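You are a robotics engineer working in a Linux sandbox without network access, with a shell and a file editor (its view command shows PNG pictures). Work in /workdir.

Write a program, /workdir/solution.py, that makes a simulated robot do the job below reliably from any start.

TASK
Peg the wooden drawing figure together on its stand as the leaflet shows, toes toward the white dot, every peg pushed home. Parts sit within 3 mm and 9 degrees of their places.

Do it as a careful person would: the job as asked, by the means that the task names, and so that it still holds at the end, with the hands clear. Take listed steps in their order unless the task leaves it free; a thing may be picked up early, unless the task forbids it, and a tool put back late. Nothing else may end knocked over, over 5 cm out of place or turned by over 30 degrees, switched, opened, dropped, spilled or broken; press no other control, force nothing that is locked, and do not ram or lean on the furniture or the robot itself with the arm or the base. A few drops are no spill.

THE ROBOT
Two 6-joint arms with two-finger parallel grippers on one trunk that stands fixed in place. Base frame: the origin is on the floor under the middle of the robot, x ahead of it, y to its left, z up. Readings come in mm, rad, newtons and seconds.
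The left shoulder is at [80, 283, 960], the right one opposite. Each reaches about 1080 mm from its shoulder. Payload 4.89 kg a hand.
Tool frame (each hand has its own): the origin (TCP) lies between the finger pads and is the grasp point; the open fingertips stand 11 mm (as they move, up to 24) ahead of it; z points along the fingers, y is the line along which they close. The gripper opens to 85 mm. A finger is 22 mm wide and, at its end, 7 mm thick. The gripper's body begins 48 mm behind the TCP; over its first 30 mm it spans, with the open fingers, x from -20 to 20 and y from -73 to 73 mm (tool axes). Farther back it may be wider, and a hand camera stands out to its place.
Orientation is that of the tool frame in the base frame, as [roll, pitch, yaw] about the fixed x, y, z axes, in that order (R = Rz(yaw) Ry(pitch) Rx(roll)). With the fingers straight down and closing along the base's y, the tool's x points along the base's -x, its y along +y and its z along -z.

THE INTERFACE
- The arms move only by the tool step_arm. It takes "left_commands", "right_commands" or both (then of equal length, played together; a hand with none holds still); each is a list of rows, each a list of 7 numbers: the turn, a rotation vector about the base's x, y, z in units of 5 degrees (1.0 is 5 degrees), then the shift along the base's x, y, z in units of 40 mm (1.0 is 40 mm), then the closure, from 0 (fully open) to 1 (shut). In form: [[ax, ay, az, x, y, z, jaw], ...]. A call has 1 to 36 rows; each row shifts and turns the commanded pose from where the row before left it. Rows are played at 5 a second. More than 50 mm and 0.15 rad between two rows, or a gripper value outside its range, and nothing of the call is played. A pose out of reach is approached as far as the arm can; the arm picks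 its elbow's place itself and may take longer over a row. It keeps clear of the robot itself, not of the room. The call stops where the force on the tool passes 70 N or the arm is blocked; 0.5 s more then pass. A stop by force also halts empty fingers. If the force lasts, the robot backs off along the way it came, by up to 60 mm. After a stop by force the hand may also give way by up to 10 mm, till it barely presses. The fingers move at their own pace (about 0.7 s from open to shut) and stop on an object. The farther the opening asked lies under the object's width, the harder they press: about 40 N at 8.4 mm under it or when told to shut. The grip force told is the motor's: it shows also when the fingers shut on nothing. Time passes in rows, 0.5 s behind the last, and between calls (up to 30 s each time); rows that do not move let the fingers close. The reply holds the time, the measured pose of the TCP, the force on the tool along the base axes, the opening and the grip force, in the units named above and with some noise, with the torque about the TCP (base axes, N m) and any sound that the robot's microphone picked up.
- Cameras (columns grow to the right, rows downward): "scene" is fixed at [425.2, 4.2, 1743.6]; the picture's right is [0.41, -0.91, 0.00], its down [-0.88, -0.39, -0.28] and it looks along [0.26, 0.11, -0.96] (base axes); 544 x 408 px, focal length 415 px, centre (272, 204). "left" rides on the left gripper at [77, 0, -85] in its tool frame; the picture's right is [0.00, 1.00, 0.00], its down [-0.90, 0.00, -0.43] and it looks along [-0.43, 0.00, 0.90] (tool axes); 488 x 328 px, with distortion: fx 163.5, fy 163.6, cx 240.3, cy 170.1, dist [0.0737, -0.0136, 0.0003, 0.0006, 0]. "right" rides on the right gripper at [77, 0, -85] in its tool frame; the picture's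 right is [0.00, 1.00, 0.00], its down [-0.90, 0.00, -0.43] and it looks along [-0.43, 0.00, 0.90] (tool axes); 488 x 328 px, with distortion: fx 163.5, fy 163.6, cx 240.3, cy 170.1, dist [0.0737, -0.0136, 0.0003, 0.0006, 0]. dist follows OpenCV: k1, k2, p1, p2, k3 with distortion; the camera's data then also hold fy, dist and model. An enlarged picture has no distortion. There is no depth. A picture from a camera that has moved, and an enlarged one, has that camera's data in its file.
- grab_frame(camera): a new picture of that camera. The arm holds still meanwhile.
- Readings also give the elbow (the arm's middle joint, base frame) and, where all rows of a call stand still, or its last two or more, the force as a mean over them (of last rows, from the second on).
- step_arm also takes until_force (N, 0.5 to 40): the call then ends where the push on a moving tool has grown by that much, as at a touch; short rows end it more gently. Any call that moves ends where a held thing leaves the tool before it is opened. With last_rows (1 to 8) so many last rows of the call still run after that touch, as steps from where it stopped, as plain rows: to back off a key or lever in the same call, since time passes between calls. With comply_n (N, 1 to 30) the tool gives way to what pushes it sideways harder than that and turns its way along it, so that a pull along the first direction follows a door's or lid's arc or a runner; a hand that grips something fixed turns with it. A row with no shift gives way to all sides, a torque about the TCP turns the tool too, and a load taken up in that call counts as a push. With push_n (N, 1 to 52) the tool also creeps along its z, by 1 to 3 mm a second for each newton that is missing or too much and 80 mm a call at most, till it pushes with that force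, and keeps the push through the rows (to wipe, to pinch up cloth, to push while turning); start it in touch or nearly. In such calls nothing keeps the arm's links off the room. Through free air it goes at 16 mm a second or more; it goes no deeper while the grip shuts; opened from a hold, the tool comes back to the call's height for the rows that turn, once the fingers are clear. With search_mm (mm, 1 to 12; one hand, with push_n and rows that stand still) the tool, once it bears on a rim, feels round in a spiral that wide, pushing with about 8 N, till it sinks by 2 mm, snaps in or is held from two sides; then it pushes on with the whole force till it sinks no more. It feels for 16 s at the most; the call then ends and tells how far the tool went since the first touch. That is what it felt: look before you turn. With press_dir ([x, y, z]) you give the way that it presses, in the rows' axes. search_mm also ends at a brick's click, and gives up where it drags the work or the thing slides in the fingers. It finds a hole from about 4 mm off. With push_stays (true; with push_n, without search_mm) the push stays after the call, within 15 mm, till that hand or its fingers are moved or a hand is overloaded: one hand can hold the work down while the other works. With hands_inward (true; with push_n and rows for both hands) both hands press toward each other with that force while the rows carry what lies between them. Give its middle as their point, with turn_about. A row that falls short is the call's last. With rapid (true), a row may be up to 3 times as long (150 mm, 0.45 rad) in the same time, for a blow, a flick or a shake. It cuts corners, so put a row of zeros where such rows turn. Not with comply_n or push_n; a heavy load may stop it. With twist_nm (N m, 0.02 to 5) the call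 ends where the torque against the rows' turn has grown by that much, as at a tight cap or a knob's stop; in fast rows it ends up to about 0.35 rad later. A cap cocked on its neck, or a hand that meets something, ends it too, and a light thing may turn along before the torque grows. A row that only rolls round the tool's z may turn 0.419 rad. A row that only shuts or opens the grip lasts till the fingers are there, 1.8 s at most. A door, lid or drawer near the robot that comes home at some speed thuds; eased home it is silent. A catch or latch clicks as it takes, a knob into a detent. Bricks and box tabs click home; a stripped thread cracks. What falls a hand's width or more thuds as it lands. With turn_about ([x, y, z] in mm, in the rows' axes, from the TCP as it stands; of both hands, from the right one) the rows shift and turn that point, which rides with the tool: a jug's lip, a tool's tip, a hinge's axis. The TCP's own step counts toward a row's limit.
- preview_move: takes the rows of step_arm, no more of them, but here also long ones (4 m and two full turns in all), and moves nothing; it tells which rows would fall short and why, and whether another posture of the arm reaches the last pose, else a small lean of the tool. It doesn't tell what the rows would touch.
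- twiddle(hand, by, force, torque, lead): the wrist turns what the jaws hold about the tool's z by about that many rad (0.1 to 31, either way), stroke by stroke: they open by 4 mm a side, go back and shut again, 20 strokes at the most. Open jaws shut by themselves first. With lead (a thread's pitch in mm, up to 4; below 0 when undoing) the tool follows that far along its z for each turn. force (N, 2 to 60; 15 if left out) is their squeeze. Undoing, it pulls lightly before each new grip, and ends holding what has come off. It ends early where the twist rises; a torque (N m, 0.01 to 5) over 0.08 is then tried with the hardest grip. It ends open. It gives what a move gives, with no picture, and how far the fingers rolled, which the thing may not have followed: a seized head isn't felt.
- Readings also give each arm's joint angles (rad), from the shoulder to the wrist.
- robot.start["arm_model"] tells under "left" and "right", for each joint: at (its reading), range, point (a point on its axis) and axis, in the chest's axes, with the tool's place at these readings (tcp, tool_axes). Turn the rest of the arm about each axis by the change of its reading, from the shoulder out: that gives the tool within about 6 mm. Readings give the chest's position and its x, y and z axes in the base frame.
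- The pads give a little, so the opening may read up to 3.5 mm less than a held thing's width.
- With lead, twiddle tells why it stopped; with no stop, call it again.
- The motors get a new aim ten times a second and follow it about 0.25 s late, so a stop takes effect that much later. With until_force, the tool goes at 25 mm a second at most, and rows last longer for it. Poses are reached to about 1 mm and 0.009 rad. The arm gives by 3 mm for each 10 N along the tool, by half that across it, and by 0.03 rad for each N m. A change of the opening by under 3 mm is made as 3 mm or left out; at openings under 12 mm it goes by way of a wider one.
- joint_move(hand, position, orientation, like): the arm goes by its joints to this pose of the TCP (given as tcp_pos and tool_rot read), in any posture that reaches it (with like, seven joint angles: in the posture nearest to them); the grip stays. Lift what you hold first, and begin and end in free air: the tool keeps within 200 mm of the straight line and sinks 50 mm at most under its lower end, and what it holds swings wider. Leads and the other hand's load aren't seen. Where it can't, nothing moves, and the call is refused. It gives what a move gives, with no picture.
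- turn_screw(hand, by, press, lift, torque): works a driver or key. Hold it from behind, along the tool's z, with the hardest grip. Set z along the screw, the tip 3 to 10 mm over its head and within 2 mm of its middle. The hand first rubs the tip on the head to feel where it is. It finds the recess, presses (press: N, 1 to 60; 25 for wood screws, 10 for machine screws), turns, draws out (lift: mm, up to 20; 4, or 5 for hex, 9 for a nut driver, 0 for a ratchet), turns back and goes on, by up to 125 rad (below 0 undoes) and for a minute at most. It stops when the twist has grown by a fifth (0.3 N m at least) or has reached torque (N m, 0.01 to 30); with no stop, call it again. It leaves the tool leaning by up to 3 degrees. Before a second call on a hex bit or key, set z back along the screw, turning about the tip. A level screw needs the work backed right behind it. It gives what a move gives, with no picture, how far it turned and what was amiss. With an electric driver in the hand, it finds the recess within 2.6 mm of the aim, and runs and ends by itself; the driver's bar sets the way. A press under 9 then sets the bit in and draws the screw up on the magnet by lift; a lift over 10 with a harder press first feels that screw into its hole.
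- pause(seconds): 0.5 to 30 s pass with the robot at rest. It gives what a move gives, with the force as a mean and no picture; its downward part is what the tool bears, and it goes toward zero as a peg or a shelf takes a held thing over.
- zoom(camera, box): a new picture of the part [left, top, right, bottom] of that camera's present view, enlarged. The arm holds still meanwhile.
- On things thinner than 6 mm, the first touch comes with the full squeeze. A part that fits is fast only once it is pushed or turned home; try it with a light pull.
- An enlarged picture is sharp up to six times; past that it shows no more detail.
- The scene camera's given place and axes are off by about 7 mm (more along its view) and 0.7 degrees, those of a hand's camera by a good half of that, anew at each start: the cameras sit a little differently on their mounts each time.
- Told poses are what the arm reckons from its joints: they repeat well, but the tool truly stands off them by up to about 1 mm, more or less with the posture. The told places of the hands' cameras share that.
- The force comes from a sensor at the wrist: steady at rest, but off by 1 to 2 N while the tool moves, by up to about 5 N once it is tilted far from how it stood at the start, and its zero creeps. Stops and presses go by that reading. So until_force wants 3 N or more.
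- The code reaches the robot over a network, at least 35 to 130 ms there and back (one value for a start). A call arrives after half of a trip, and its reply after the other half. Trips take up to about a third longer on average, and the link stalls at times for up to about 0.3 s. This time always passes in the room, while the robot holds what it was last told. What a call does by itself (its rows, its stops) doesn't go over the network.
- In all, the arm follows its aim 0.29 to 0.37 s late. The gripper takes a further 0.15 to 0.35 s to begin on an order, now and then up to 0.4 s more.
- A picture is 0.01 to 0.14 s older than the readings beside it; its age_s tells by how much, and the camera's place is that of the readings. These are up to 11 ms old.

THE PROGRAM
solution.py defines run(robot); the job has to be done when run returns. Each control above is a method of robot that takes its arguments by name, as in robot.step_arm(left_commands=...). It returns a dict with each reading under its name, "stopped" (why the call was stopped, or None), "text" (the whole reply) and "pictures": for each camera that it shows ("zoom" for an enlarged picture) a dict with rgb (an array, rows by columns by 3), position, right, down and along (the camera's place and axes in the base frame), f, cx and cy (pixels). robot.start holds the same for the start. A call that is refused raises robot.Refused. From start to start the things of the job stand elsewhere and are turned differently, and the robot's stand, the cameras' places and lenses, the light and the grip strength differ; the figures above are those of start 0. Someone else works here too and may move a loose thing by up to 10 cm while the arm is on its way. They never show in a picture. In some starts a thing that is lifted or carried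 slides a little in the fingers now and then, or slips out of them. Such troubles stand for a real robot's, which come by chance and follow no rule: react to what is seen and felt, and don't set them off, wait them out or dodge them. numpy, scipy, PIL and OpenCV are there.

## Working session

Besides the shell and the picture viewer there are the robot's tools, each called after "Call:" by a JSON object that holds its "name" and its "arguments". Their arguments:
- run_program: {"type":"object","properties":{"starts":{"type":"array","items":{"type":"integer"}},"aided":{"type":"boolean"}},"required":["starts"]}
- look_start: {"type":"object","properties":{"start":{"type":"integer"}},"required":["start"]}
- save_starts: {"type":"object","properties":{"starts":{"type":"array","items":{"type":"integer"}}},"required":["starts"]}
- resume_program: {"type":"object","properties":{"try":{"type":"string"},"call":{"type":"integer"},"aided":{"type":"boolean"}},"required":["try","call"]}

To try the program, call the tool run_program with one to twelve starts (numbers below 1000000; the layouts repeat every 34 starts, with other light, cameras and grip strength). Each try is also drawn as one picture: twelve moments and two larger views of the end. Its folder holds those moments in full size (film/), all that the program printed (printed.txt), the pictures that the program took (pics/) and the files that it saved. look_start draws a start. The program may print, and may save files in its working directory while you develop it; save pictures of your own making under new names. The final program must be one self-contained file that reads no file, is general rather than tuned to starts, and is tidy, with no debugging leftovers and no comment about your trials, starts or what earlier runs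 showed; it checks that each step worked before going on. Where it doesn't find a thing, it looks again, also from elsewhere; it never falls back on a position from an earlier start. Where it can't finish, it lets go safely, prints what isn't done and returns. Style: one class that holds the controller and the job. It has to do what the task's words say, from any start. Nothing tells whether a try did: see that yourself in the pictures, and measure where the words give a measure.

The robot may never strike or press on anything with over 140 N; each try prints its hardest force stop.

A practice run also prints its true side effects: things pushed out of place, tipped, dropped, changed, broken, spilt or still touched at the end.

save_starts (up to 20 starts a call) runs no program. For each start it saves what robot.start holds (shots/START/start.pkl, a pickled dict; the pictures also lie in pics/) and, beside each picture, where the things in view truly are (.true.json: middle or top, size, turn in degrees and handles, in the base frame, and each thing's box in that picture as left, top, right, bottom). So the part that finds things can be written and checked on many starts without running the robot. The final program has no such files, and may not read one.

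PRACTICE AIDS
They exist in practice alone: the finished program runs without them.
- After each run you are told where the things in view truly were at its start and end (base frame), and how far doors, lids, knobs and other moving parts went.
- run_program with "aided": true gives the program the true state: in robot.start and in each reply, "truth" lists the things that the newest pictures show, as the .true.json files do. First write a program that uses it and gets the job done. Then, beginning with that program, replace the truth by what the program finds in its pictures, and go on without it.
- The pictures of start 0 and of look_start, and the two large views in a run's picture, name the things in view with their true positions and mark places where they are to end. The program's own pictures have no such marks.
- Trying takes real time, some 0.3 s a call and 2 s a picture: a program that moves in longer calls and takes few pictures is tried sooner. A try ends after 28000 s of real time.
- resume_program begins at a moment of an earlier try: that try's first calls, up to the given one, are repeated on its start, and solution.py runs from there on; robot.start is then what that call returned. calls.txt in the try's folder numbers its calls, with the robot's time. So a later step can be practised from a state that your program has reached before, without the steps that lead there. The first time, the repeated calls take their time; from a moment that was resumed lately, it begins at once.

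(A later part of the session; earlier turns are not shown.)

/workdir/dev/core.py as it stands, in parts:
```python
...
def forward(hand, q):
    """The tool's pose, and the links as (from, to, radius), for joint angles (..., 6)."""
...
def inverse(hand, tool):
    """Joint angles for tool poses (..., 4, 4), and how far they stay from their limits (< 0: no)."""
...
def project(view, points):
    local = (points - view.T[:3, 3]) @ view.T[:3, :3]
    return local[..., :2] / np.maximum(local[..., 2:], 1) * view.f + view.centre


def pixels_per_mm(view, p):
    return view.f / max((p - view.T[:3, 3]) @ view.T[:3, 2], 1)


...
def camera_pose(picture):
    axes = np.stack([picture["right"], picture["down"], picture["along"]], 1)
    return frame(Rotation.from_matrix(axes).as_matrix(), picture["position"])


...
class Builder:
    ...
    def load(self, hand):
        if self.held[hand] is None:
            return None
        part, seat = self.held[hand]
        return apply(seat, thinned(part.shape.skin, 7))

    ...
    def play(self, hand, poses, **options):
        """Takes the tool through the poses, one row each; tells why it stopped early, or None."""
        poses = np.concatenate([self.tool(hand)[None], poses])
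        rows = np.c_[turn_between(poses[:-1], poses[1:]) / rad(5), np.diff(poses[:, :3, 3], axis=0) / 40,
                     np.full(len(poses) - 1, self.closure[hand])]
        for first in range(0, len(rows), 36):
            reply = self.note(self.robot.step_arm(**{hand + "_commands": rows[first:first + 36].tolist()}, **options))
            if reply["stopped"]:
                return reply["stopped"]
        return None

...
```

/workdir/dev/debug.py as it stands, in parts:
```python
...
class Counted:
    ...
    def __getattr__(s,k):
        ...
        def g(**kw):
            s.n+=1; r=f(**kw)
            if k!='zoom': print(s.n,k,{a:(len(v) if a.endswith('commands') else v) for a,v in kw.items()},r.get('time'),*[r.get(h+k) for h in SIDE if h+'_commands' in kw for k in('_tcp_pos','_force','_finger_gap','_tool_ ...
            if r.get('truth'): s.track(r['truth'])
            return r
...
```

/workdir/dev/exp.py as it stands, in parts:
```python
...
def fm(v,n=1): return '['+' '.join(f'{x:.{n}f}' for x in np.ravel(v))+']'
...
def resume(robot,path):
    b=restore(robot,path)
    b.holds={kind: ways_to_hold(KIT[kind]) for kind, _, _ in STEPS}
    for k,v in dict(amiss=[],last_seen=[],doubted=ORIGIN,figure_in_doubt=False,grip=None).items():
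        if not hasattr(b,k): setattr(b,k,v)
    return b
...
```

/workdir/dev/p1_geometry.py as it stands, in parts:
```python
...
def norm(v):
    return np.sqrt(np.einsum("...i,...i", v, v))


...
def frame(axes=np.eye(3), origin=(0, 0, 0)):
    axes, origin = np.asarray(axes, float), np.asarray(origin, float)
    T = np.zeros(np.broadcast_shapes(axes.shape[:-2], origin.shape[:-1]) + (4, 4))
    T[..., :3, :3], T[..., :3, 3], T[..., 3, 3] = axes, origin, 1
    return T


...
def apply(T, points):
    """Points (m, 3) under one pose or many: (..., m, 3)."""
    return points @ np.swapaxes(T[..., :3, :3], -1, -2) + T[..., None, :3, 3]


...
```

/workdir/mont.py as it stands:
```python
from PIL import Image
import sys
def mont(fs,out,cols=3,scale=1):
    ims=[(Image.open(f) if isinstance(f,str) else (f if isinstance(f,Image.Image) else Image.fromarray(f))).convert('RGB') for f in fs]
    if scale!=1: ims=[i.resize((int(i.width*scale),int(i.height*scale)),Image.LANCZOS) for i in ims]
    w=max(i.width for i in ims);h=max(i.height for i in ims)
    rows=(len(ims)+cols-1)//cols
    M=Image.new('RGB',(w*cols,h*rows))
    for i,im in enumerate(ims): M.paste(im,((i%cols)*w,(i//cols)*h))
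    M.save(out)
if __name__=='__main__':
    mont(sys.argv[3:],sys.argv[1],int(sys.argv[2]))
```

```bash
cd /workdir; awk '$1>=1170 && $1<=1410' runs/026_start41/calls.log | grep step_arm | cut -c1-200 | sed "s/step_arm //; s/_commands//" | tail -48; ls runs/026_start41/dbg | tail -22
```

```text
1263 {'right': 4} 1584.1 [769.9, 65.0, 1001.1] [0.1, -2.3, 0.9] 19.9 [2.279, -0.189, 1.124] None
1267 {'right': 9} 1589.1 [916.5, 6.4, 975.6] [-0.6, -1.2, 1.6] 19.9 [2.248, -1.084, 1.843] None
1271 {'right': 20} 1597.4 [500.5, -508.6, 1126.7] [-0.2, -0.8, 0.5] 19.9 [3.139, 0.002, -3.142] None
1274 {'left': 36} 1607.3 [623.9, 275.2, 836.7] [-0.4, -0.1, -0.7] 8.1 [-2.55, -0.403, -1.862] None
1275 {'left': 20} 1612.1 [650.7, 137.5, 819.5] [0.9, 0.0, -1.4] 8.1 [-3.127, -1.056, -1.1] None
1279 {'left': 5} 1615.2 [650.5, 137.3, 780.5] [0.7, -0.4, -1.1] 8.1 [3.138, -1.047, -1.065] None
1280 {'left': 4, 'until_force': 3} 1616.8 [650.6, 137.2, 775.0] [0.7, -0.6, -0.9] 8.1 [3.138, -1.047, -1.066] None
1281 {'left': 1} 1618.2 [650.7, 137.3, 775.0] [0.6, -0.4, -1.3] 24.9 [3.138, -1.047, -1.075] None
1282 {'left': 9} 1620.8 [630.2, 174.9, 799.2] [1.0, -1.0, -1.7] 24.9 [3.138, -1.047, -1.073] None
1284 {'left': 19} 1626.5 [499.8, 508.0, 1127.7] [-0.5, -0.9, -1.0] 24.9 [-3.131, 0.002, -3.141] None
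1285 {'right': 19} 1631.6 [718.5, 60.3, 880.4] [-0.4, -0.6, 0.7] 19.9 [2.742, -0.112, -2.464] None
1293 {'right': 19} 1638.4 [500.2, -508.0, 1127.3] [-0.4, -0.6, 0.1] 19.9 [3.142, 0.001, -3.14] None
1294 {'left': 13} 1643.0 [748.8, 210.3, 863.0] [-0.7, -1.7, -2.3] 24.9 [-3.07, -0.758, -2.42] None
1300 {'left': 3} 1646.6 [714.2, 244.0, 867.4] [0.6, -1.5, -2.4] 24.9 [-2.772, -0.738, -2.51] None
1308 {'left': 5} 1651.5 [632.0, 235.8, 879.0] [-0.1, -1.0, -1.2] 24.9 [-2.555, -0.452, -2.375] None
1316 {'left': 13} 1657.4 [594.8, 109.1, 902.2] [-0.4, -0.3, -1.2] 24.9 [2.852, 0.094, 2.599] None
1324 {'left': 4} 1662.0 [616.3, 8.2, 878.4] [-0.3, -1.0, -1.1] 24.9 [2.948, -0.229, 2.616] None
1332 {'left': 13} 1667.7 [720.3, 55.3, 880.9] [-0.9, -1.2, -1.1] 24.9 [-2.684, -0.334, 0.812] None
1340 {'left': 22} 1677.3 [383.6, 337.8, 1653.9] [0.7, -0.1, -0.4] 24.9 [2.192, 0.316, 1.965] None
1341 {'left': 14} 1680.9 [499.4, 507.8, 1127.7] [-0.2, -1.1, -0.8] 24.9 [3.14, -0.003, -3.141] None
1342 {'right': 22} 1686.2 [691.1, 102.4, 815.1] [-0.6, -0.8, 0.2] 19.9 [3.138, 0.004, -0.82] None
1343 {'right': 1} 1688.5 [689.6, 102.8, 814.9] [0.0, -1.2, 1.0] 30.0 [3.138, 0.006, -0.82] None
1346 {'right': 1} 1690.7 [691.6, 103.6, 814.7] [-0.5, -0.6, 0.2] 30.0 [3.138, 0.006, -0.82] None
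1347 {'right': 1} 1691.6 [691.9, 102.7, 815.0] [-0.4, -1.0, 0.0] 30.0 [3.138, 0.006, -0.82] None
1348 {'right': 1} 1692.6 [690.6, 103.3, 814.9] [-0.7, -0.5, 0.3] 30.0 [3.137, -0.004, -0.829] None
1349 {'right': 9, 'until_force': 5} 1695.3 [691.3, 103.8, 764.2] [-0.1, -0.4, 0.3] 30.0 [3.138, 0.005, -0.82] None
1350 {'right': 1} 1696.3 [692.0, 102.7, 764.1] [-0.2, -0.7, 0.6] 30.0 [3.138, 0.005, -0.82] None
1351 {'right': 1} 1697.3 [690.5, 103.2, 765.1] [0.5, -1.0, 0.6] 30.0 [3.138, 0.003, -0.82] None
1352 {'right': 1} 1698.2 [691.5, 103.7, 765.2] [-0.1, -0.5, 0.3] 30.0 [3.138, 0.005, -0.82] None
1353 {'right': 1} 1699.8 [691.5, 103.8, 765.2] [-0.1, -0.3, 0.4] 14.8 [3.136, -0.003, -0.821] None
1355 {'right': 5} 1702.7 [691.6, 103.8, 784.9] [-0.1, -1.2, -0.1] 14.8 [3.136, -0.003, -0.821] None
1356 {'right': 36} 1711.8 [866.6, 75.2, 1025.0] [-1.1, -2.0, 0.4] 14.8 [-1.995, -0.517, -0.391] None
1357 {'right': 14} 1715.4 [927.4, 90.8, 1099.2] [-0.4, -2.0, 1.5] 14.8 [-1.663, -0.976, -0.452] None
1361 {'right': 4} 1718.4 [915.0, 97.2, 1075.2] [-0.2, -2.2, 1.3] 14.8 [-1.67, -0.984, -0.464] None
1362 {'right': 1} 1719.3 [914.8, 97.4, 1076.3] [-0.1, -1.8, 1.1] 14.8 [-1.67, -0.983, -0.464] None
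1363 {'right': 1} 1720.3 [914.2, 96.8, 1075.9] [-0.4, -2.2, 1.3] 14.8 [-1.672, -0.974, -0.463] None
1366 {'left': 14} 1724.5 [924.7, 128.8, 1148.7] [0.2, 0.1, -1.3] 24.9 [2.547, 0.663, 1.536] None
1372 {'right': 2} 1727.6 [916.3, 105.5, 1071.2] [-1.5, -2.1, 0.9] 14.8 [-1.708, -0.977, -0.431] None
1373 {'right': 1} 1728.6 [915.8, 105.6, 1072.2] [-0.6, -2.5, 0.9] 14.8 [-1.709, -0.977, -0.44] None
1374 {'right': 1} 1729.5 [916.3, 104.6, 1072.5] [-1.2, -2.3, 1.0] 14.8 [-1.721, -0.974, -0.423] None
1375 {'right': 9, 'until_force': 4} 1732.1 [909.0, 107.8, 1060.9] [-0.6, -2.0, 2.0] 14.8 [-1.709, -0.978, -0.433] None
1383 {'right': 2} 1735.4 [907.5, 106.1, 1059.8] [-0.3, -1.4, 1.8] 14.8 [-1.709, -0.977, -0.461] None
1391 {'right': 2} 1738.7 [906.5, 105.0, 1060.0] [-0.7, -1.4, 1.4] 14.8 [-1.709, -0.977, -0.48] None
1399 {'right': 1} 1742.2 [906.6, 105.0, 1060.0] [-0.9, -1.6, 1.1] 30.8 [-1.709, -0.977, -0.48] None
1400 {'right': 9} 1744.8 [878.4, 63.4, 1064.1] [-0.4, -1.8, 1.1] 30.8 [-1.707, -0.977, -0.482] None
1408 {'right': 27} 1753.6 [499.9, -507.7, 1126.5] [0.1, -1.2, -0.1] 30.8 [-3.14, -0.003, 3.138] None
1409 {'left': 4} 1756.7 [853.5, 176.1, 1275.2] [0.7, -0.7, -1.0] 24.9 [2.541, 0.665, 1.534] None
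1410 {'left': 7} 1759.0 [892.8, 250.4, 986.1] [-0.6, -0.8, -0.8] 24.9 [3.037, 0.321, 2.145] None
1126_depth.jpg
1134_seat.jpg
1172_inspect.jpg
1172_inspect.pkl
1177_look.jpg
1192_held.jpg
1202_sight.jpg
1209_sight.jpg
1216_sight.jpg
1270_inspect.jpg
1270_inspect.pkl
1273_held.jpg
1278_held.jpg
1345_look.jpg
1360_held.jpg
1371_sight.jpg
1382_depth.jpg
1390_depth.jpg
1398_depth.jpg
1407_seat.jpg
1510_inspect.jpg
1510_inspect.pkl
```

```bash
cd /workdir; awk '$1>=1172 && $1<=1196' runs/026_start41/calls.log | cut -c1-200 | sed "s/step_arm //; s/_commands//"; grep -E "^11(7|8|9)[0-9] " runs/026_start41/truth.log | cut -c1-130; ls runs/026_start41/ck_11*; ls runs/026_start41/film runs/026_start41/pics | head -30
```

```text
1173 {'right': 13} 1469.5 [499.6, -507.2, 1126.9] [-0.5, -0.9, 0.3] 19.9 [3.14, 0.005, -3.14] None
1174 {'left': 23} 1475.0 [786.8, -163.3, 801.0] [0.0, -0.7, -1.3] 24.1 [3.124, -1.035, -1.6] None
1175 {'left': 1} 1476.0 [786.9, -163.1, 801.5] [-0.2, -0.4, -1.2] 24.1 [3.129, -1.035, -1.604] None
1176 pause {'seconds': 0.5} 1477.1 None
1178 {'left': 1} 1478.2 [786.9, -163.0, 801.5] [-0.5, -0.4, -1.3] 24.1 [3.138, -1.044, -1.602] None
1179 {'left': 1} 1479.1 [786.7, -162.2, 801.4] [0.0, -0.6, -1.5] 24.1 [3.122, -1.047, -1.59] None
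1180 {'left': 1} 1480.1 [785.7, -162.5, 802.5] [0.6, -0.5, -1.6] 24.1 [3.138, -1.043, -1.604] None
1181 {'left': 9, 'until_force': 5} 1482.8 [785.4, -206.1, 776.1] [0.2, -0.6, -1.7] 24.1 [3.113, -1.038, -1.585] None
1182 {'left': 1} 1483.8 [784.7, -205.1, 776.7] [0.0, -0.8, -1.4] 24.1 [3.138, -1.042, -1.595] None
1183 {'left': 1} 1484.8 [785.2, -206.3, 777.2] [0.2, -1.1, -1.4] 24.1 [3.124, -1.047, -1.595] None
1184 {'left': 1} 1485.8 [784.8, -205.1, 775.8] [0.7, -0.6, -1.3] 24.1 [3.138, -1.042, -1.607] None
1185 {'left': 1} 1487.5 [784.8, -205.1, 775.9] [0.3, -0.5, -0.9] 8.1 [3.138, -1.042, -1.607] None
1186 pause {'seconds': 0.5} 1488.6 None
1187 {'left': 5} 1490.4 [784.6, -205.2, 795.7] [-0.3, -0.8, -1.8] 8.1 [3.138, -1.042, -1.606] None
1188 {'left': 36} 1499.7 [880.4, 68.9, 1064.5] [0.1, -0.4, -1.0] 8.1 [3.095, -0.517, -0.656] None
1189 {'left': 7} 1501.8 [929.8, 96.6, 1112.1] [-0.8, -0.5, -0.8] 8.1 [-3.138, -0.468, -0.531] None
1190 pause {'seconds': 0.5} 1503.0 None
1193 {'left': 4} 1504.8 [917.0, 104.9, 1089.3] [-0.3, -0.5, -0.3] 8.1 [3.138, -0.449, -0.52] None
1194 {'left': 1} 1505.8 [917.2, 104.3, 1089.3] [-0.2, -0.1, -0.3] 8.1 [3.138, -0.447, -0.52] None
1181 wooden thigh [849.0, 144.0, 858.0] -> [852.0, 143.0, 858.0] tilt 2 yaw 12.0
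1181 wooden thigh [828.0, 157.0, 858.0] -> [831.0, 156.0, 859.0] tilt 1 yaw 61.0
1181 wooden pelvis [839.0, 151.0, 902.0] -> [842.0, 149.0, 903.0] tilt 1 yaw 149.0
1181 waist ball [839.0, 151.0, 925.0] -> [843.0, 149.0, 925.0] tilt 1 yaw 87.0
1181 wooden chest [838.0, 151.0, 958.0] -> [843.0, 149.0, 959.0] tilt 1 yaw 150.0
1181 wooden neck [838.0, 151.0, 985.0] -> [843.0, 149.0, 985.0] tilt 1 yaw 24.0
1181 wooden head [838.0, 151.0, 1007.0] -> [844.0, 149.0, 1007.0] tilt 1 yaw 170.0
1181 red beret [838.0, 151.0, 1028.0] -> [844.0, 149.0, 1028.0] tilt 1 yaw -156.0
1181 wooden upper arm [802.0, 172.0, 997.0] -> [808.0, 170.0, 998.0] tilt 32 yaw -58.0
1181 wooden forearm [892.0, 120.0, 1030.0] -> [898.0, 118.0, 1030.0] tilt 35 yaw 29.0
1181 wooden hand [769.0, 191.0, 1054.0] -> [775.0, 189.0, 1056.0] tilt 36 yaw 135.0
1182 wooden thigh [852.0, 143.0, 858.0] -> [849.0, 144.0, 858.0] tilt 0 yaw 12.0
1182 wooden thigh [831.0, 156.0, 859.0] -> [828.0, 157.0, 858.0] tilt 0 yaw 60.0
1182 wooden pelvis [842.0, 149.0, 903.0] -> [838.0, 151.0, 902.0] tilt 0 yaw 149.0
1182 waist ball [843.0, 149.0, 925.0] -> [838.0, 151.0, 925.0] tilt 0 yaw 87.0
1182 wooden chest [843.0, 149.0, 959.0] -> [838.0, 151.0, 958.0] tilt 0 yaw 150.0
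1182 wooden neck [843.0, 149.0, 985.0] -> [838.0, 151.0, 985.0] tilt 0 yaw 24.0
1182 wooden head [844.0, 149.0, 1007.0] -> [838.0, 151.0, 1007.0] tilt 0 yaw 170.0
1182 red beret [844.0, 149.0, 1028.0] -> [838.0, 151.0, 1028.0] tilt 0 yaw -156.0
1182 wooden upper arm [808.0, 170.0, 998.0] -> [802.0, 172.0, 997.0] tilt 32 yaw -59.0
1182 wooden forearm [898.0, 118.0, 1030.0] -> [892.0, 120.0, 1030.0] tilt 34 yaw 29.0
1182 wooden hand [775.0, 189.0, 1056.0] -> [769.0, 191.0, 1054.0] tilt 37 yaw 135.0
1183 wooden thigh [849.0, 144.0, 858.0] -> [852.0, 145.0, 858.0] tilt 2 yaw 12.0
1183 wooden thigh [828.0, 157.0, 858.0] -> [831.0, 158.0, 859.0] tilt 2 yaw 61.0
1183 wooden pelvis [838.0, 151.0, 902.0] -> [842.0, 153.0, 902.0] tilt 2 yaw 149.0
1183 waist ball [838.0, 151.0, 925.0] -> [843.0, 153.0, 925.0] tilt 2 yaw 87.0
1183 wooden chest [838.0, 151.0, 958.0] -> [844.0, 154.0, 958.0] tilt 2 yaw 150.0
1183 wooden neck [838.0, 151.0, 985.0] -> [844.0, 154.0, 985.0] tilt 2 yaw 24.0
1183 wooden head [838.0, 151.0, 1007.0] -> [844.0, 155.0, 1007.0] tilt 2 yaw 170.0
1183 red beret [838.0, 151.0, 1028.0] -> [845.0, 155.0, 1028.0] tilt 2 yaw -156.0
1183 wooden upper arm [802.0, 172.0, 997.0] -> [809.0, 176.0, 998.0] tilt 32 yaw -58.0
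1183 wooden forearm [892.0, 120.0, 1030.0] -> [899.0, 124.0, 1030.0] tilt 35 yaw 28.0
1183 wooden hand [769.0, 191.0, 1054.0] -> [777.0, 196.0, 1055.0] tilt 36 yaw 136.0
1184 wooden chest [844.0, 154.0, 958.0] -> [841.0, 155.0, 958.0] tilt 2 yaw 150.0
1184 wooden neck [844.0, 154.0, 985.0] -> [842.0, 156.0, 985.0] tilt 2 yaw 24.0
1184 red beret [845.0, 155.0, 1028.0] -> [842.0, 157.0, 1028.0] tilt 2 yaw -156.0
1184 wooden upper arm [809.0, 176.0, 998.0] -> [806.0, 177.0, 998.0] tilt 32 yaw -59.0
1184 wooden forearm [899.0, 124.0, 1030.0] -> [896.0, 125.0, 1030.0] tilt 34 yaw 28.0
1184 wooden hand [777.0, 196.0, 1055.0] -> [774.0, 198.0, 1054.0] tilt 37 yaw 135.0
1185 wooden head [844.0, 155.0, 1007.0] -> [841.0, 154.0, 1007.0] tilt 1 yaw 169.0
1185 red beret [842.0, 157.0, 1028.0] -> [841.0, 154.0, 1028.0] tilt 1 yaw -156.0
1185 wooden hand [774.0, 198.0, 1054.0] -> [772.0, 196.0, 1054.0] tilt 37 yaw 134.0
1187 wooden pelvis [842.0, 153.0, 902.0] -> [842.0, 156.0, 902.0] tilt 3 yaw 149.0
1187 waist ball [843.0, 153.0, 925.0] -> [843.0, 157.0, 925.0] tilt 3 yaw 87.0
1187 wooden chest [841.0, 155.0, 958.0] -> [844.0, 159.0, 958.0] tilt 3 yaw 150.0
1187 wooden neck [842.0, 156.0, 985.0] -> [845.0, 160.0, 985.0] tilt 3 yaw 24.0
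1187 wooden head [841.0, 154.0, 1007.0] -> [845.0, 161.0, 1007.0] tilt 3 yaw 169.0
1187 red beret [841.0, 154.0, 1028.0] -> [846.0, 162.0, 1028.0] tilt 3 yaw -156.0
1187 wooden upper arm [806.0, 177.0, 998.0] -> [809.0, 182.0, 997.0] tilt 33 yaw -59.0
1187 wooden forearm [896.0, 125.0, 1030.0] -> [900.0, 131.0, 1030.0] tilt 34 yaw 28.0
1187 wooden hand [772.0, 196.0, 1054.0] -> [777.0, 205.0, 1054.0] tilt 37 yaw 135.0
runs/026_start41/ck_1134.pkl
runs/026_start41/ck_1172.pkl
runs/026_start41/film:
00_0s.png
01_50s.png
02_103s.png
03_175s.png
04_307s.png
05_476s.png
06_771s.png
07_954s.png
08_1178s.png
09_1462s.png
10_1808s.png
11_2217s.png

runs/026_start41/pics:
000_left.json
000_left.png
000_right.json
000_right.png
000_scene.json
000_scene.png
007_zoom.json
007_zoom.png
008_zoom.json
008_zoom.png
012_zoom.json
012_zoom.png
016_zoom.json
016_zoom.png
019_zoom.json
```

```bash
cd /workdir/dev; cat > t_touch.py <<'E'
from exp import *
b=resume(None,'../runs/026_start41/ck_1172.pkl')
for pos,rot in (([786.9,-163.0,801.5],[3.138,-1.044,-1.602]),([785.4,-206.1,776.1],[3.113,-1.038,-1.585]),([784.7,-205.1,776.7],[3.138,-1.042,-1.595]),([785.2,-206.3,777.2],[3.124,-1.047,-1.595]),([784.8,-205.1,775.9],[3.138,-1.042,-1.607]),([784.6,-205.2,795.7],[3.138,-1.042,-1.606])):
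    T=frame(Rotation.from_euler('xyz',rot).as_matrix(),pos); q,s=inverse('left',T)
    tool,links=forward('left',q); out=[]
    for k,(a,c,r,n) in enumerate(links):
        pts=np.concatenate([apply(p.T,p.shape.skin) for p in b.figure]); t=np.clip((pts-a)@(c-a)/((c-a)@(c-a)),0,1); d=norm(pts-a-t[:,None]*(c-a)); i=d.argmin()
        out.append(f'L{k} gap {d[i]-r:.0f} t{t[i]:.2f} at{fm(pts[i],0)}')
    print(fm(q,2),f'{s:.2f}',*out,sep=' | ')
print([(fm(a,0),fm(c,0),r) for a,c,r,n in links])
E
python t_touch.py
```

```text
[0.31 1.22 0.95 2.61 0.59 2.08] | 0.26 | L0 gap 292 t1.00 at[757 195 1065] | L1 gap 29 t1.00 at[819 161 876] | L2 gap 31 t0.25 at[818 159 876] | L3 gap 52 t1.00 at[835 136 906] | L4 gap 35 t0.00 at[832 139 953]
[0.36 1.33 0.79 2.60 0.61 2.15] | 0.28 | L0 gap 293 t1.00 at[757 195 1065] | L1 gap 7 t1.00 at[817 158 859] | L2 gap 7 t0.00 at[818 160 859] | L3 gap 91 t0.95 at[839 134 897] | L4 gap 72 t0.00 at[836 135 906]
[0.36 1.33 0.81 2.65 0.61 2.17] | 0.28 | L0 gap 294 t1.00 at[757 195 1065] | L1 gap 10 t1.00 at[817 158 859] | L2 gap 11 t0.00 at[818 160 859] | L3 gap 91 t0.96 at[835 136 897] | L4 gap 72 t0.00 at[835 136 906]
[0.36 1.34 0.79 2.62 0.60 2.15] | 0.27 | L0 gap 293 t1.00 at[757 195 1065] | L1 gap 7 t1.00 at[817 158 859] | L2 gap 8 t0.00 at[818 160 859] | L3 gap 90 t0.96 at[839 134 897] | L4 gap 71 t0.00 at[836 135 906]
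[0.36 1.33 0.80 2.62 0.61 2.15] | 0.28 | L0 gap 293 t1.00 at[757 195 1065] | L1 gap 9 t1.00 at[817 158 859] | L2 gap 9 t0.00 at[818 160 859] | L3 gap 90 t0.98 at[839 134 897] | L4 gap 71 t0.00 at[835 136 906]
[0.36 1.30 0.82 2.61 0.61 2.15] | 0.28 | L0 gap 297 t1.00 at[757 195 1065] | L1 gap 8 t1.00 at[817 158 869] | L2 gap 9 t0.00 at[818 160 869] | L3 gap 91 t0.91 at[835 136 906] | L4 gap 74 t0.00 at[835 136 906]
[('[12 291 960]', '[395 148 1075]', 68), ('[443 277 1075]', '[757 160 871]', 52), ('[764 179 871]', '[710 34 871]', 48), ('[690 42 859]', '[793 4 918]', 48), ('[794 25 930]', '[790 -78 870]', 47)]
```

```bash
cd /workdir/dev; cat > t_over.py <<'E'
from exp import *
S=pickle.load(open('../shots/7/start.pkl','rb'))
p=S['pictures']['scene']; k=3
im=cv2.resize(p['rgb'],None,fx=k,fy=k,interpolation=cv2.INTER_CUBIC)
v=SimpleNamespace(T=camera_pose(p),f=p['f']*k,centre=np.array([p['cx'],p['cy']])*k)
for h in SIDE:
    T=frame(Rotation.from_euler('xyz',S[h+'_tool_rot']).as_matrix(),S[h+'_tcp_pos']); q=inverse(h,T)[0]; print(h,q,S[h+'_joint angles'])
    for a,c,r,n in forward(h,q)[1]:
        for x in np.linspace(a,c,n):
            cv2.circle(im,tuple(project(v,x[None])[0].astype(int).tolist()),int(r*pixels_per_mm(v,x)),(255,0,0),1)
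cv2.imwrite('/workdir/v.png',im[...,::-1])
print(S['arm_model']['left'])
E
python t_over.py
```

```text
left [-0.02  0.28  1.66  1.94  1.57 -0.02] [-0.023, 0.283, 0.0, 1.663, 1.944, 1.571, -0.024]
right [0.18 0.15 1.56 1.71 1.57 0.18] [0.182, 0.15, 0.0, 1.562, 1.712, 1.571, 0.182]
{'at': [-0.02286, 0.28257, 0.0, 1.66243, 1.94377, 1.5701, -0.02426], 'range': [[-2.96706, 2.96706], [-1.65806, 1.95477], [0.0, 0.0], [0.03491, 2.86234], [-1.15192, 4.76475], [-2.96706, 2.96706], [-3.05433, 3.05433]], 'point': [[60.0, 420.0, 0.0], [63.2, 282.0, 0.0], [63.2, 282.0, 0.0], [178.6, 415.7, 408.2], [543.4, 424.1, 264.9], [546.3, 297.1, 264.9], [646.2, 299.3, 164.8]], 'axis': [[0.0, 0.0, -1.0], [-0.0229, 0.9997, 0.0], [0.0, 0.0, 0.0], [-0.0229, 0.9997, 0.0], [0.0229, -0.9997, 0.0], [0.9997, 0.0229, -0.0012], [0.0012, 0.0007, 1.0]], 'slides': [False, False, False, False, False, False, False], 'tcp': [646.0, 299.2, 22.7], 'tool_axes': [[-1.0, 0.0012, 0.0012], [0.0012, 1.0, -0.0007], [-0.0012, -0.0007, -1.0]]}
```

View /workdir/v.png

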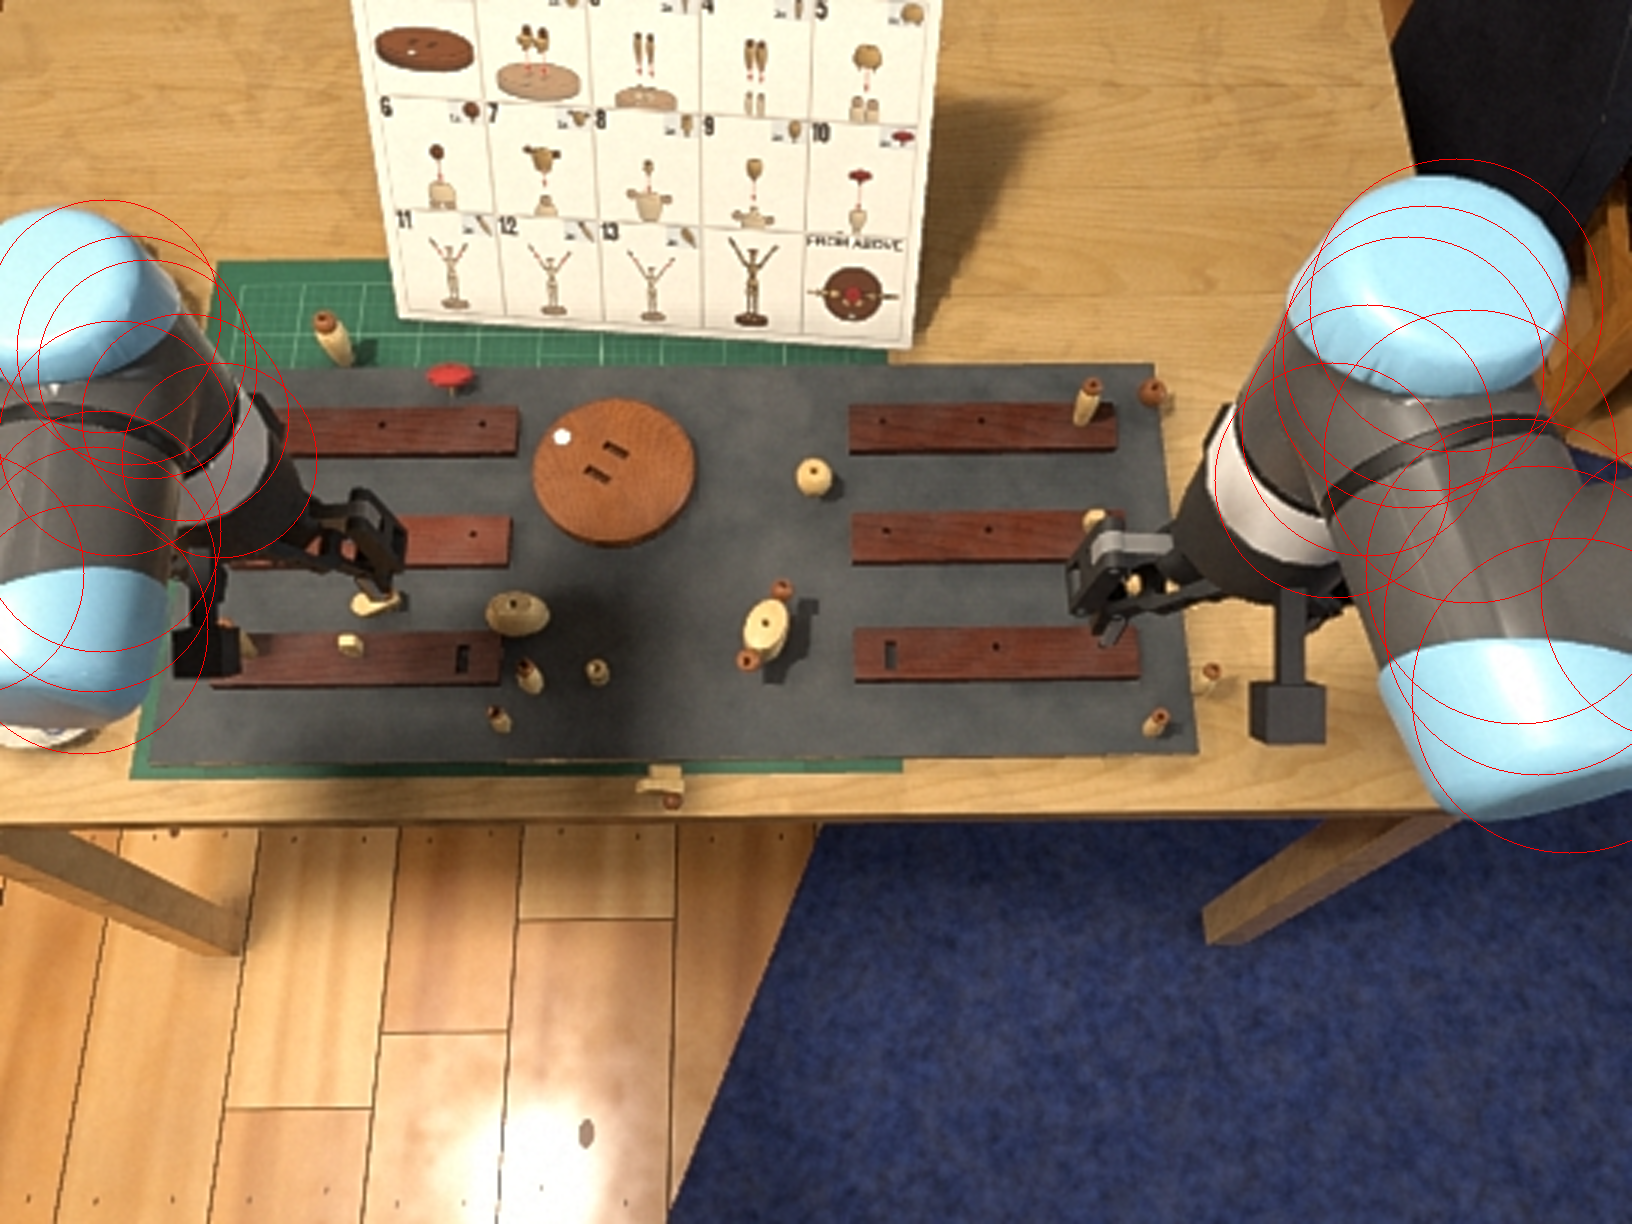

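View /workdir/runs/026_start41/film.png

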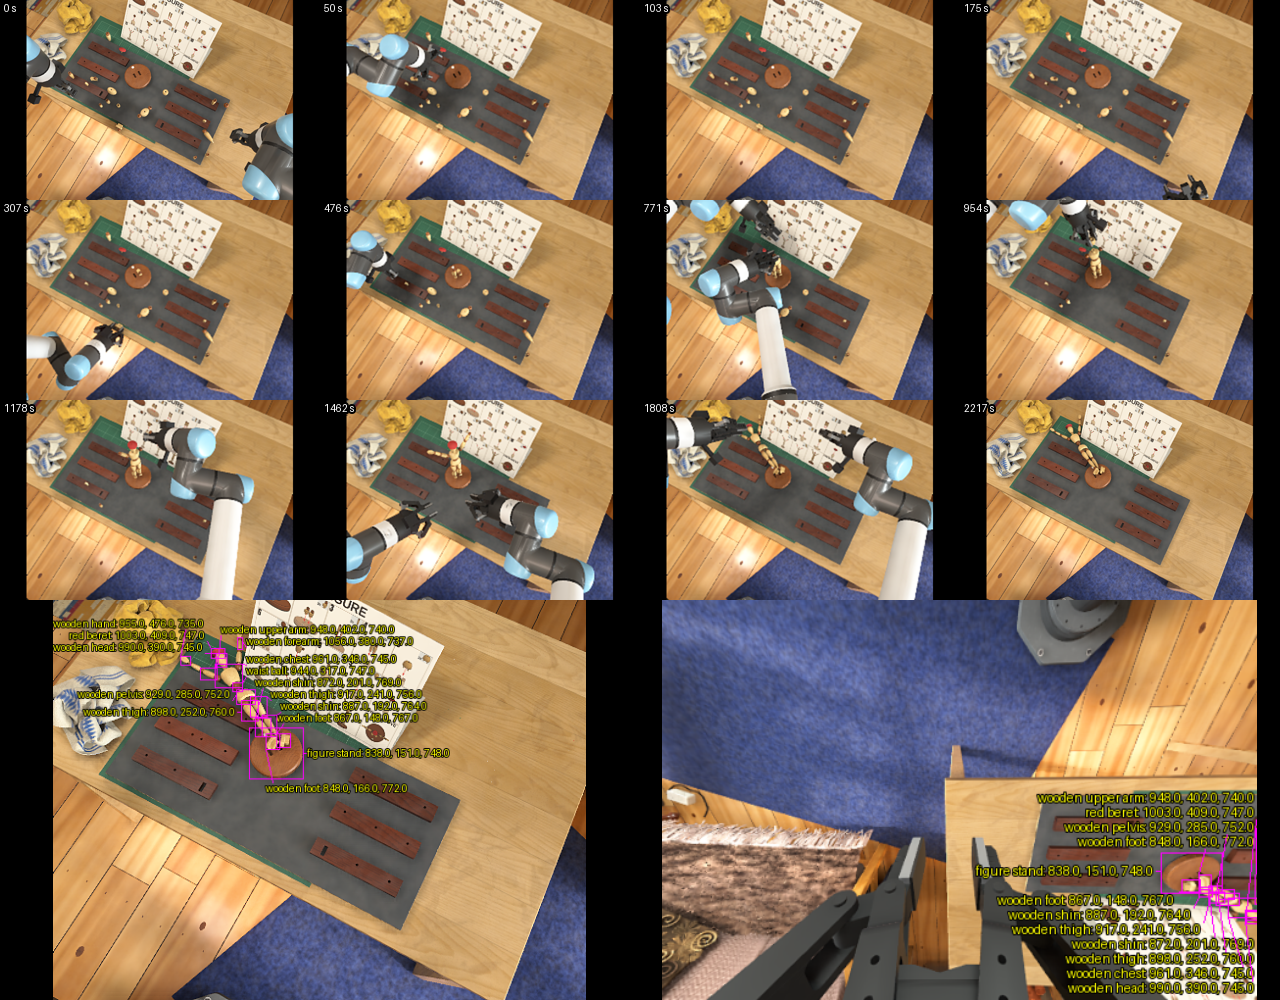

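```bash
cd /workdir; for r in runs/026_start*; do echo == $r; awk '/GRIP/{k=$4" "$5; show=($4=="hand")} show&&/GRIP|sight|depth|seat|square/' $r/log.txt | awk '/inspect/{exit}1' | cut -d' ' -f1,3- | cut -c1-110 | head -24; done
```

```text
== runs/026_start10
1019 GRIP hand at[785 -263 761] t1>34 r0/w8/d8/x0=1.4
1048   sight [-0.7 0.3 0.6 -0.4 -2.3 17.8] [22 29 39 44] [74 85 94 106]
1059   depth [-0.3 -1.6 0.2 -0.2 0.2 -0.1] [-0.2 -0.4 0.7]
1059   square 0.28
1067   seat [-0.1 1.3 0.5 0.8 -0.0 0.2] 0.84 4.92
1067 GRIP hand at[690 285 761] t1>33 l53/w8/d8/x3=2.0
1130 GRIP hand at[690 284 761] t0>33 l53/w8/d8/x3=2.0
1159   sight [0.2 0.6 -1.9 0.7 1.6 17.6] [57 63 58 63] [93 97 81 84]
1170   depth [-0.1 0.6 -0.0 -0.1 -0.2 -0.1] [-0.1 -2.5 0.1]
1170   square 0.19
1179   seat [0.1 -1.0 -0.3 -0.4 -0.2 -0.0] 0.85 -1.31
1228   seat [-0.2 1.4 -0.0 0.6 -0.0 0.0] 0.81
1237   seat [0.1 -1.2 0.8 -0.3 -0.1 0.0] 0.83
== runs/026_start12
1116 GRIP hand at[690 334 762] t0>33 l68/w8/d12/x-3=2.2
1150   sight [-0.3 -0.6 -0.2 -1.1 -0.1 17.3] [20 20 51 59] [21 26 77 78]
1161   depth [-0.9 0.7 0.5 0.1 -1.0 -0.0] [1.2 -0.1 0.1]
1161   square -0.07
1169   seat [0.8 -1.2 -44.4 -0.5 -0.0 0.1] 0.81 1.54
1169 GRIP hand at[930 74 1057] t36>34 l75/w8/d19/x3=1.6
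1195   depth [-0.4 -0.4 -0.1 -0.2 1.0 -0.0] [-0.1 0.7 0.1]
1195   square -0.33
1204   seat [0.2 -2.2 1.0 -0.8 -0.1 -0.0] 0.86 0.01
1204 GRIP hand at[784 -214 762] t0>33 r0/w8/d8/x0=1.4
1232   sight [0.9 -1.6 -0.7 -1.3 0.9 17.2] [40 42 25 48] [78 84 90 108]
1238   sight [1.0 -1.6 -0.2 -1.4 0.9 17.2] [39 41 25 49 46 48] [77 84 92 108 103 112]
1248   depth [0.5 -1.3 -0.4 0.5 0.3 -0.1] [1.7 -0.3 -0.7]
1248   square -0.14
1256   seat [0.3 1.2 0.4 0.3 0.1 0.3] 0.78 3.77
1311   seat [0.0 -2.5 1.2 -0.8 -0.0 -0.2] 0.83
1319   seat [-0.1 1.8 0.5 0.3 0.1 0.2] 0.81
== runs/026_start19
1091 GRIP hand at[690 235 762] t0>32 l60/w8/d12/x-3=2.2
1122   sight [-2.4 -0.2 -0.7 0.1 -0.4 16.9] [22 28 50 58] [11 32 78 83]
1131   sight [-0.9 -0.3 -1.4 -0.1 -1.7 17.0] [19 23 52 58 43 46] [12 30 75 83 90 107]
1140   depth [0.1 0.0 -0.5 0.1 -0.3 0.1] [1.3 -1.1 0.1]
1140   square 0.68
1148   seat [1.2 -0.9 -1.0 -0.8 0.2 -0.1] 0.9 10.15
1148 GRIP hand at[785 -313 762] t0>35 r0/w8/d8/x0=1.4
1185   sight [-1.3 3.2 -0.5 -5.8 0.1 24.2] [27 44 36 50] [61 67 104 107]
1196   depth [-1.0 0.2 0.4 0.3 0.6 0.2] [-1.8 -1.1 0.0]
1196   square 0.49
1204   seat [-1.3 -1.8 -0.5 -0.6 -0.5 0.2] 0.86 0.34
1253   seat [1.0 -0.8 -2.8 -0.7 0.2 0.0] 0.82
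1261   seat [-1.1 -1.8 0.4 -0.5 -0.4 0.1] 0.83
== runs/026_start41
1054 GRIP hand at[690 334 761] t0>32 l0/w8/d8/x0=1.4
1087   sight [-0.3 0.1 -0.3 -0.0 -1.1 17.3] [26 31 34 50] [65 85 89 108]
1096   depth [1.1 3.6 -0.6 2.8 -0.3 2.8] [-0.8 -0.5 0.9]
1107   sight [-0.3 -2.9 0.8 -1.8 1.1 14.7] [37 46 31 49] [70 79 87 107]
1118   depth [1.0 3.4 0.7 1.4 0.8 2.7] [-0.1 -0.4 0.7]
1126   depth [0.9 3.1 -0.4 1.2 0.3 2.9] [-0.2 -0.6 2.0]
1126   square -0.16
1134   seat [-1.4 0.6 -1.3 -0.8 0.4 0.0] 0.43 792.86
1172 GRIP hand at[785 -214 761] t0>33 l60/w8/d12/x-3=2.7
1202   sight [0.1 -1.0 0.0 4.0 4.2 14.1] [19 21 46 51] [3 23 47 107]
1209   sight [-2.0 -1.0 -0.6 4.0 5.9 13.6] [29 33 46 51 53 58] [0 18 46 107 21 114]
1216   sight [-1.4 -1.1 -0.3 3.8 5.9 14.1] [31 34 46 51 53 58 53 68] [0 20 50 107 18 113 6 101]
1339 GRIP hand at[689 105 742] t90>34 r90/w15/d2/x-2=5.3
1371   sight [1.0 0.2 0.7 -0.4 -7.9 16.9] [62 73 40 43] [44 64 101 117]
1382   depth [-0.4 -1.2 1.0 0.1 0.0 -0.3] [-0.7 -2.2 2.0]
1382   square 1.67
1390   depth [0.5 -1.6 0.3 -0.1 1.1 -0.8] [-0.6 -1.4 1.5]
1390   square 1.04
1398   depth [1.1 -2.2 -0.3 -0.1 2.2 -0.5] [-0.7 -1.3 1.4]
1407   seat [0.9 -3.2 0.5 -3.4 3.8 -0.6] 0.18 -20.28
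== runs/026_start47
1043 GRIP hand at[835 -363 761] t0>33 r75/w8/d12/x-3=3.1
1074   sight [0.4 1.5 -0.7 0.2 0.2 17.4] [16 32 36 47] [14 15 91 106]
1082   sight [0.1 0.4 -1.8 0.1 0.1 17.5] [15 30 35 46 61 62] [14 14 91 106 99 106]
1093   depth [-0.4 0.6 -0.3 -0.4 0.5 -0.1] [1.1 0.6 -1.3]
1093   square 0.37
1102   seat [-1.5 0.3 46.0 -0.4 0.0 0.5] 0.82 -0.54
1102 GRIP hand at[982 -35 1057] t34>34 r82/w8/d11/x3=2.2
1127   depth [0.3 1.5 0.1 -0.5 1.2 -0.2] [2.2 0.1 -1.4]
1127   square -0.2
1135   seat [0.2 -1.6 2.2 -0.4 -0.0 -0.0] 0.9 -4.83
1135 GRIP hand at[740 185 761] t1>33 l0/w8/d8/x0=1.4
1166   sight [1.7 1.3 0.4 1.7 -2.3 18.4] [30 40 40 48] [77 86 97 106]
1177   depth [0.5 0.7 0.2 0.6 -0.1 0.1] [-0.2 -1.1 2.3]
1177   square -0.71
1185   seat [-0.1 -2.1 0.7 -0.3 0.1 0.2] 0.88 1.71
1236   seat [0.2 -1.7 2.6 -0.3 0.0 0.2] 0.9
1243   seat [-0.0 -2.2 -0.6 -0.2 -0.0 0.2] 0.84
== runs/026_start5
1168 GRIP hand at[690 235 762] t1>32 l0/w8/d8/x0=1.4
1202   sight [0.2 1.8 -0.7 -1.0 -0.4 17.3] [21 33 39 45] [64 80 101 105]
1213   depth [0.4 -0.1 0.2 0.4 0.2 -0.1] [0.3 0.0 0.3]
1213   square -0.78
1221   seat [0.6 -1.5 0.7 -0.6 0.1 0.0] 0.86 -5.17
1221 GRIP hand at[785 -313 762] t0>32 r30/w15/d6/x6=3.2
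1250   sight [-1.5 -0.0 -0.6 0.4 0.2 17.0] [60 72 51 54] [95 99 58 67]
1261   depth [-0.6 -0.7 -0.2 -0.1 -0.2 -0.1] [1.0 2.3 0.7]
1261   square -0.47
1270   seat [-0.8 0.5 -1.6 0.8 -0.1 -0.0] 0.77 -3.96
1321   seat [0.5 -1.9 0.7 -0.5 -0.0 0.3] 0.79
1330   seat [-0.7 0.8 -1.8 0.7 -0.0 0.1] 0.8
== runs/026_start52
1221 GRIP hand at[740 235 761] t0>32 l23/w8/d8/x1=2.1
1254   sight [0.1 1.4 -0.1 -0.7 0.1 16.9] [15 18 46 49] [31 39 92 102]
1263   depth [0.1 -1.3 0.4 -0.5 -0.4 -0.1] [-2.2 0.9 -0.2]
1263   square 0.88
1271   seat [-0.1 1.3 -0.5 0.6 -0.0 0.4] 0.79 6.74
1271 GRIP hand at[835 -313 761] t0>34 r15/w8/d8/x1=1.7
1307   sight [-0.1 -0.1 0.8 -0.3 -0.3 17.0] [27 31 39 51] [60 66 90 105]
1316   depth [0.1 -0.3 0.2 -0.1 -0.2 -0.1] [-0.3 -0.1 -0.3]
1316   square 0.79
1324   seat [0.4 1.6 0.6 0.4 0.3 0.2] 0.79 3.09
1371   seat [0.1 1.4 -1.3 0.6 -0.0 0.2] 0.8
1379   seat [0.2 1.8 -3.1 0.3 0.1 0.0] 0.89
```

```bash
cd /workdir; python - <<'E'
import cv2,numpy as np
ims=[cv2.imread(f'runs/026_start41/dbg/{n}.jpg') for n in ('1087_sight','1096_depth','1107_sight','1118_depth','1126_depth','1134_seat')]
ims=[cv2.resize(i,None,fx=1.3,fy=1.3) for i in ims]
cv2.imwrite('v.png',np.concatenate([np.concatenate(ims[k:k+2],1) for k in (0,2,4)],0))
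E
awk '$1>=1075 && $1<=1135' runs/026_start41/calls.log | grep step_arm | cut -c1-200 | sed "s/step_arm //; s/_commands//"; grep -E "^1(08|09|10|11|12)[0-9] " runs/026_start41/truth.log | grep -E "hand|forearm|upper" | cut -c1-130
```

```text
1077 {'left': 4} 1391.6 [754.5, 205.5, 1091.4] [-0.2, -0.5, 0.3] 8.1 [-3.138, 0.544, 2.564] None
1078 {'left': 1} 1392.5 [754.6, 205.5, 1091.3] [-0.2, -0.8, -0.1] 8.1 [-3.13, 0.541, 2.567] None
1079 {'left': 1} 1393.5 [754.1, 204.0, 1091.3] [0.0, -0.9, -0.4] 8.1 [-3.135, 0.532, 2.574] None
1082 {'right': 21} 1399.0 [820.4, 152.7, 1133.7] [-1.3, -1.9, 0.6] 19.9 [-3.14, 0.855, -2.274] None
1088 {'left': 1} 1402.1 [756.9, 203.6, 1087.1] [-0.2, -0.2, 0.4] 8.1 [3.14, 0.537, 2.569] None
1089 {'left': 9, 'until_force': 4} 1404.6 [763.0, 200.5, 1077.3] [-1.1, -0.6, 1.6] 8.1 [-3.133, 0.536, 2.583] None
1097 {'left': 6} 1409.0 [754.7, 205.4, 1091.2] [0.1, -1.0, -0.3] 8.1 [-3.133, 0.534, 2.583] None
1098 {'left': 1} 1410.0 [754.5, 208.2, 1085.9] [0.1, -0.7, 0.1] 8.1 [-3.103, 0.597, 2.599] None
1099 {'left': 1} 1410.9 [754.1, 206.6, 1085.7] [0.7, -1.1, 0.2] 8.1 [-3.103, 0.597, 2.599] None
1100 {'left': 1} 1411.9 [753.7, 207.7, 1086.7] [0.6, -0.7, 0.0] 8.1 [-3.103, 0.597, 2.599] None
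1108 {'left': 1} 1415.4 [756.4, 203.8, 1086.7] [-0.7, -1.1, -0.4] 8.1 [-3.122, 0.546, 2.578] None
1109 {'left': 1} 1416.3 [756.6, 203.8, 1086.3] [-0.4, -0.6, -0.6] 8.1 [-3.124, 0.546, 2.58] None
1110 {'left': 1} 1417.3 [756.0, 204.8, 1087.3] [-0.2, -0.9, -0.7] 8.1 [-3.124, 0.546, 2.58] None
1111 {'left': 9, 'until_force': 4} 1419.8 [762.3, 200.5, 1076.1] [-0.2, -0.2, 1.6] 8.1 [-3.11, 0.551, 2.586] None
1119 {'left': 4, 'until_force': 8} 1423.8 [761.6, 200.5, 1071.4] [-0.5, -0.4, 2.0] 8.1 [-3.103, 0.608, 2.568] None
1127 {'left': 1} 1427.5 [761.6, 200.4, 1071.1] [-0.2, -0.7, 0.5] 24.1 [-3.103, 0.606, 2.568] None
1128 {'left': 9} 1430.1 [739.3, 217.7, 1112.3] [0.0, -0.9, -0.9] 24.1 [-3.103, 0.606, 2.568] None
1135 {'right': 21} 1438.0 [499.4, -507.6, 1126.7] [-0.3, -0.7, 1.0] 19.9 [-3.138, 0.003, 3.14] None
1088 wooden hand [765.0, 198.0, 1070.0] -> [768.0, 197.0, 1066.0] tilt 30 yaw 147.0
1089 wooden upper arm [803.0, 174.0, 998.0] -> [806.0, 172.0, 995.0] tilt 35 yaw -57.0
1089 wooden forearm [889.0, 118.0, 1030.0] -> [891.0, 118.0, 1036.0] tilt 29 yaw 25.0
1089 wooden hand [768.0, 197.0, 1066.0] -> [774.0, 194.0, 1056.0] tilt 30 yaw 148.0
1097 wooden upper arm [806.0, 172.0, 995.0] -> [803.0, 173.0, 997.0] tilt 32 yaw -58.0
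1097 wooden forearm [891.0, 118.0, 1036.0] -> [891.0, 118.0, 1030.0] tilt 34 yaw 27.0
1097 wooden hand [774.0, 194.0, 1056.0] -> [765.0, 199.0, 1070.0] tilt 30 yaw 148.0
1098 wooden hand [765.0, 199.0, 1070.0] -> [766.0, 200.0, 1065.0] tilt 33 yaw 149.0
1108 wooden hand [766.0, 200.0, 1065.0] -> [767.0, 197.0, 1065.0] tilt 31 yaw 148.0
1111 wooden upper arm [803.0, 173.0, 997.0] -> [806.0, 169.0, 995.0] tilt 36 yaw -60.0
1111 wooden forearm [891.0, 118.0, 1030.0] -> [891.0, 115.0, 1036.0] tilt 30 yaw 25.0
1111 wooden hand [767.0, 197.0, 1065.0] -> [773.0, 193.0, 1055.0] tilt 31 yaw 148.0
1119 wooden upper arm [806.0, 169.0, 995.0] -> [808.0, 165.0, 994.0] tilt 40 yaw -62.0
1119 wooden forearm [891.0, 115.0, 1036.0] -> [892.0, 112.0, 1039.0] tilt 27 yaw 25.0
1119 wooden hand [773.0, 193.0, 1055.0] -> [773.0, 192.0, 1051.0] tilt 34 yaw 147.0
1127 wooden upper arm [808.0, 165.0, 994.0] -> [802.0, 172.0, 997.0] tilt 32 yaw -58.0
1127 wooden forearm [892.0, 112.0, 1039.0] -> [892.0, 120.0, 1030.0] tilt 34 yaw 29.0
1127 wooden hand [773.0, 192.0, 1051.0] -> [769.0, 191.0, 1054.0] tilt 37 yaw 135.0
```

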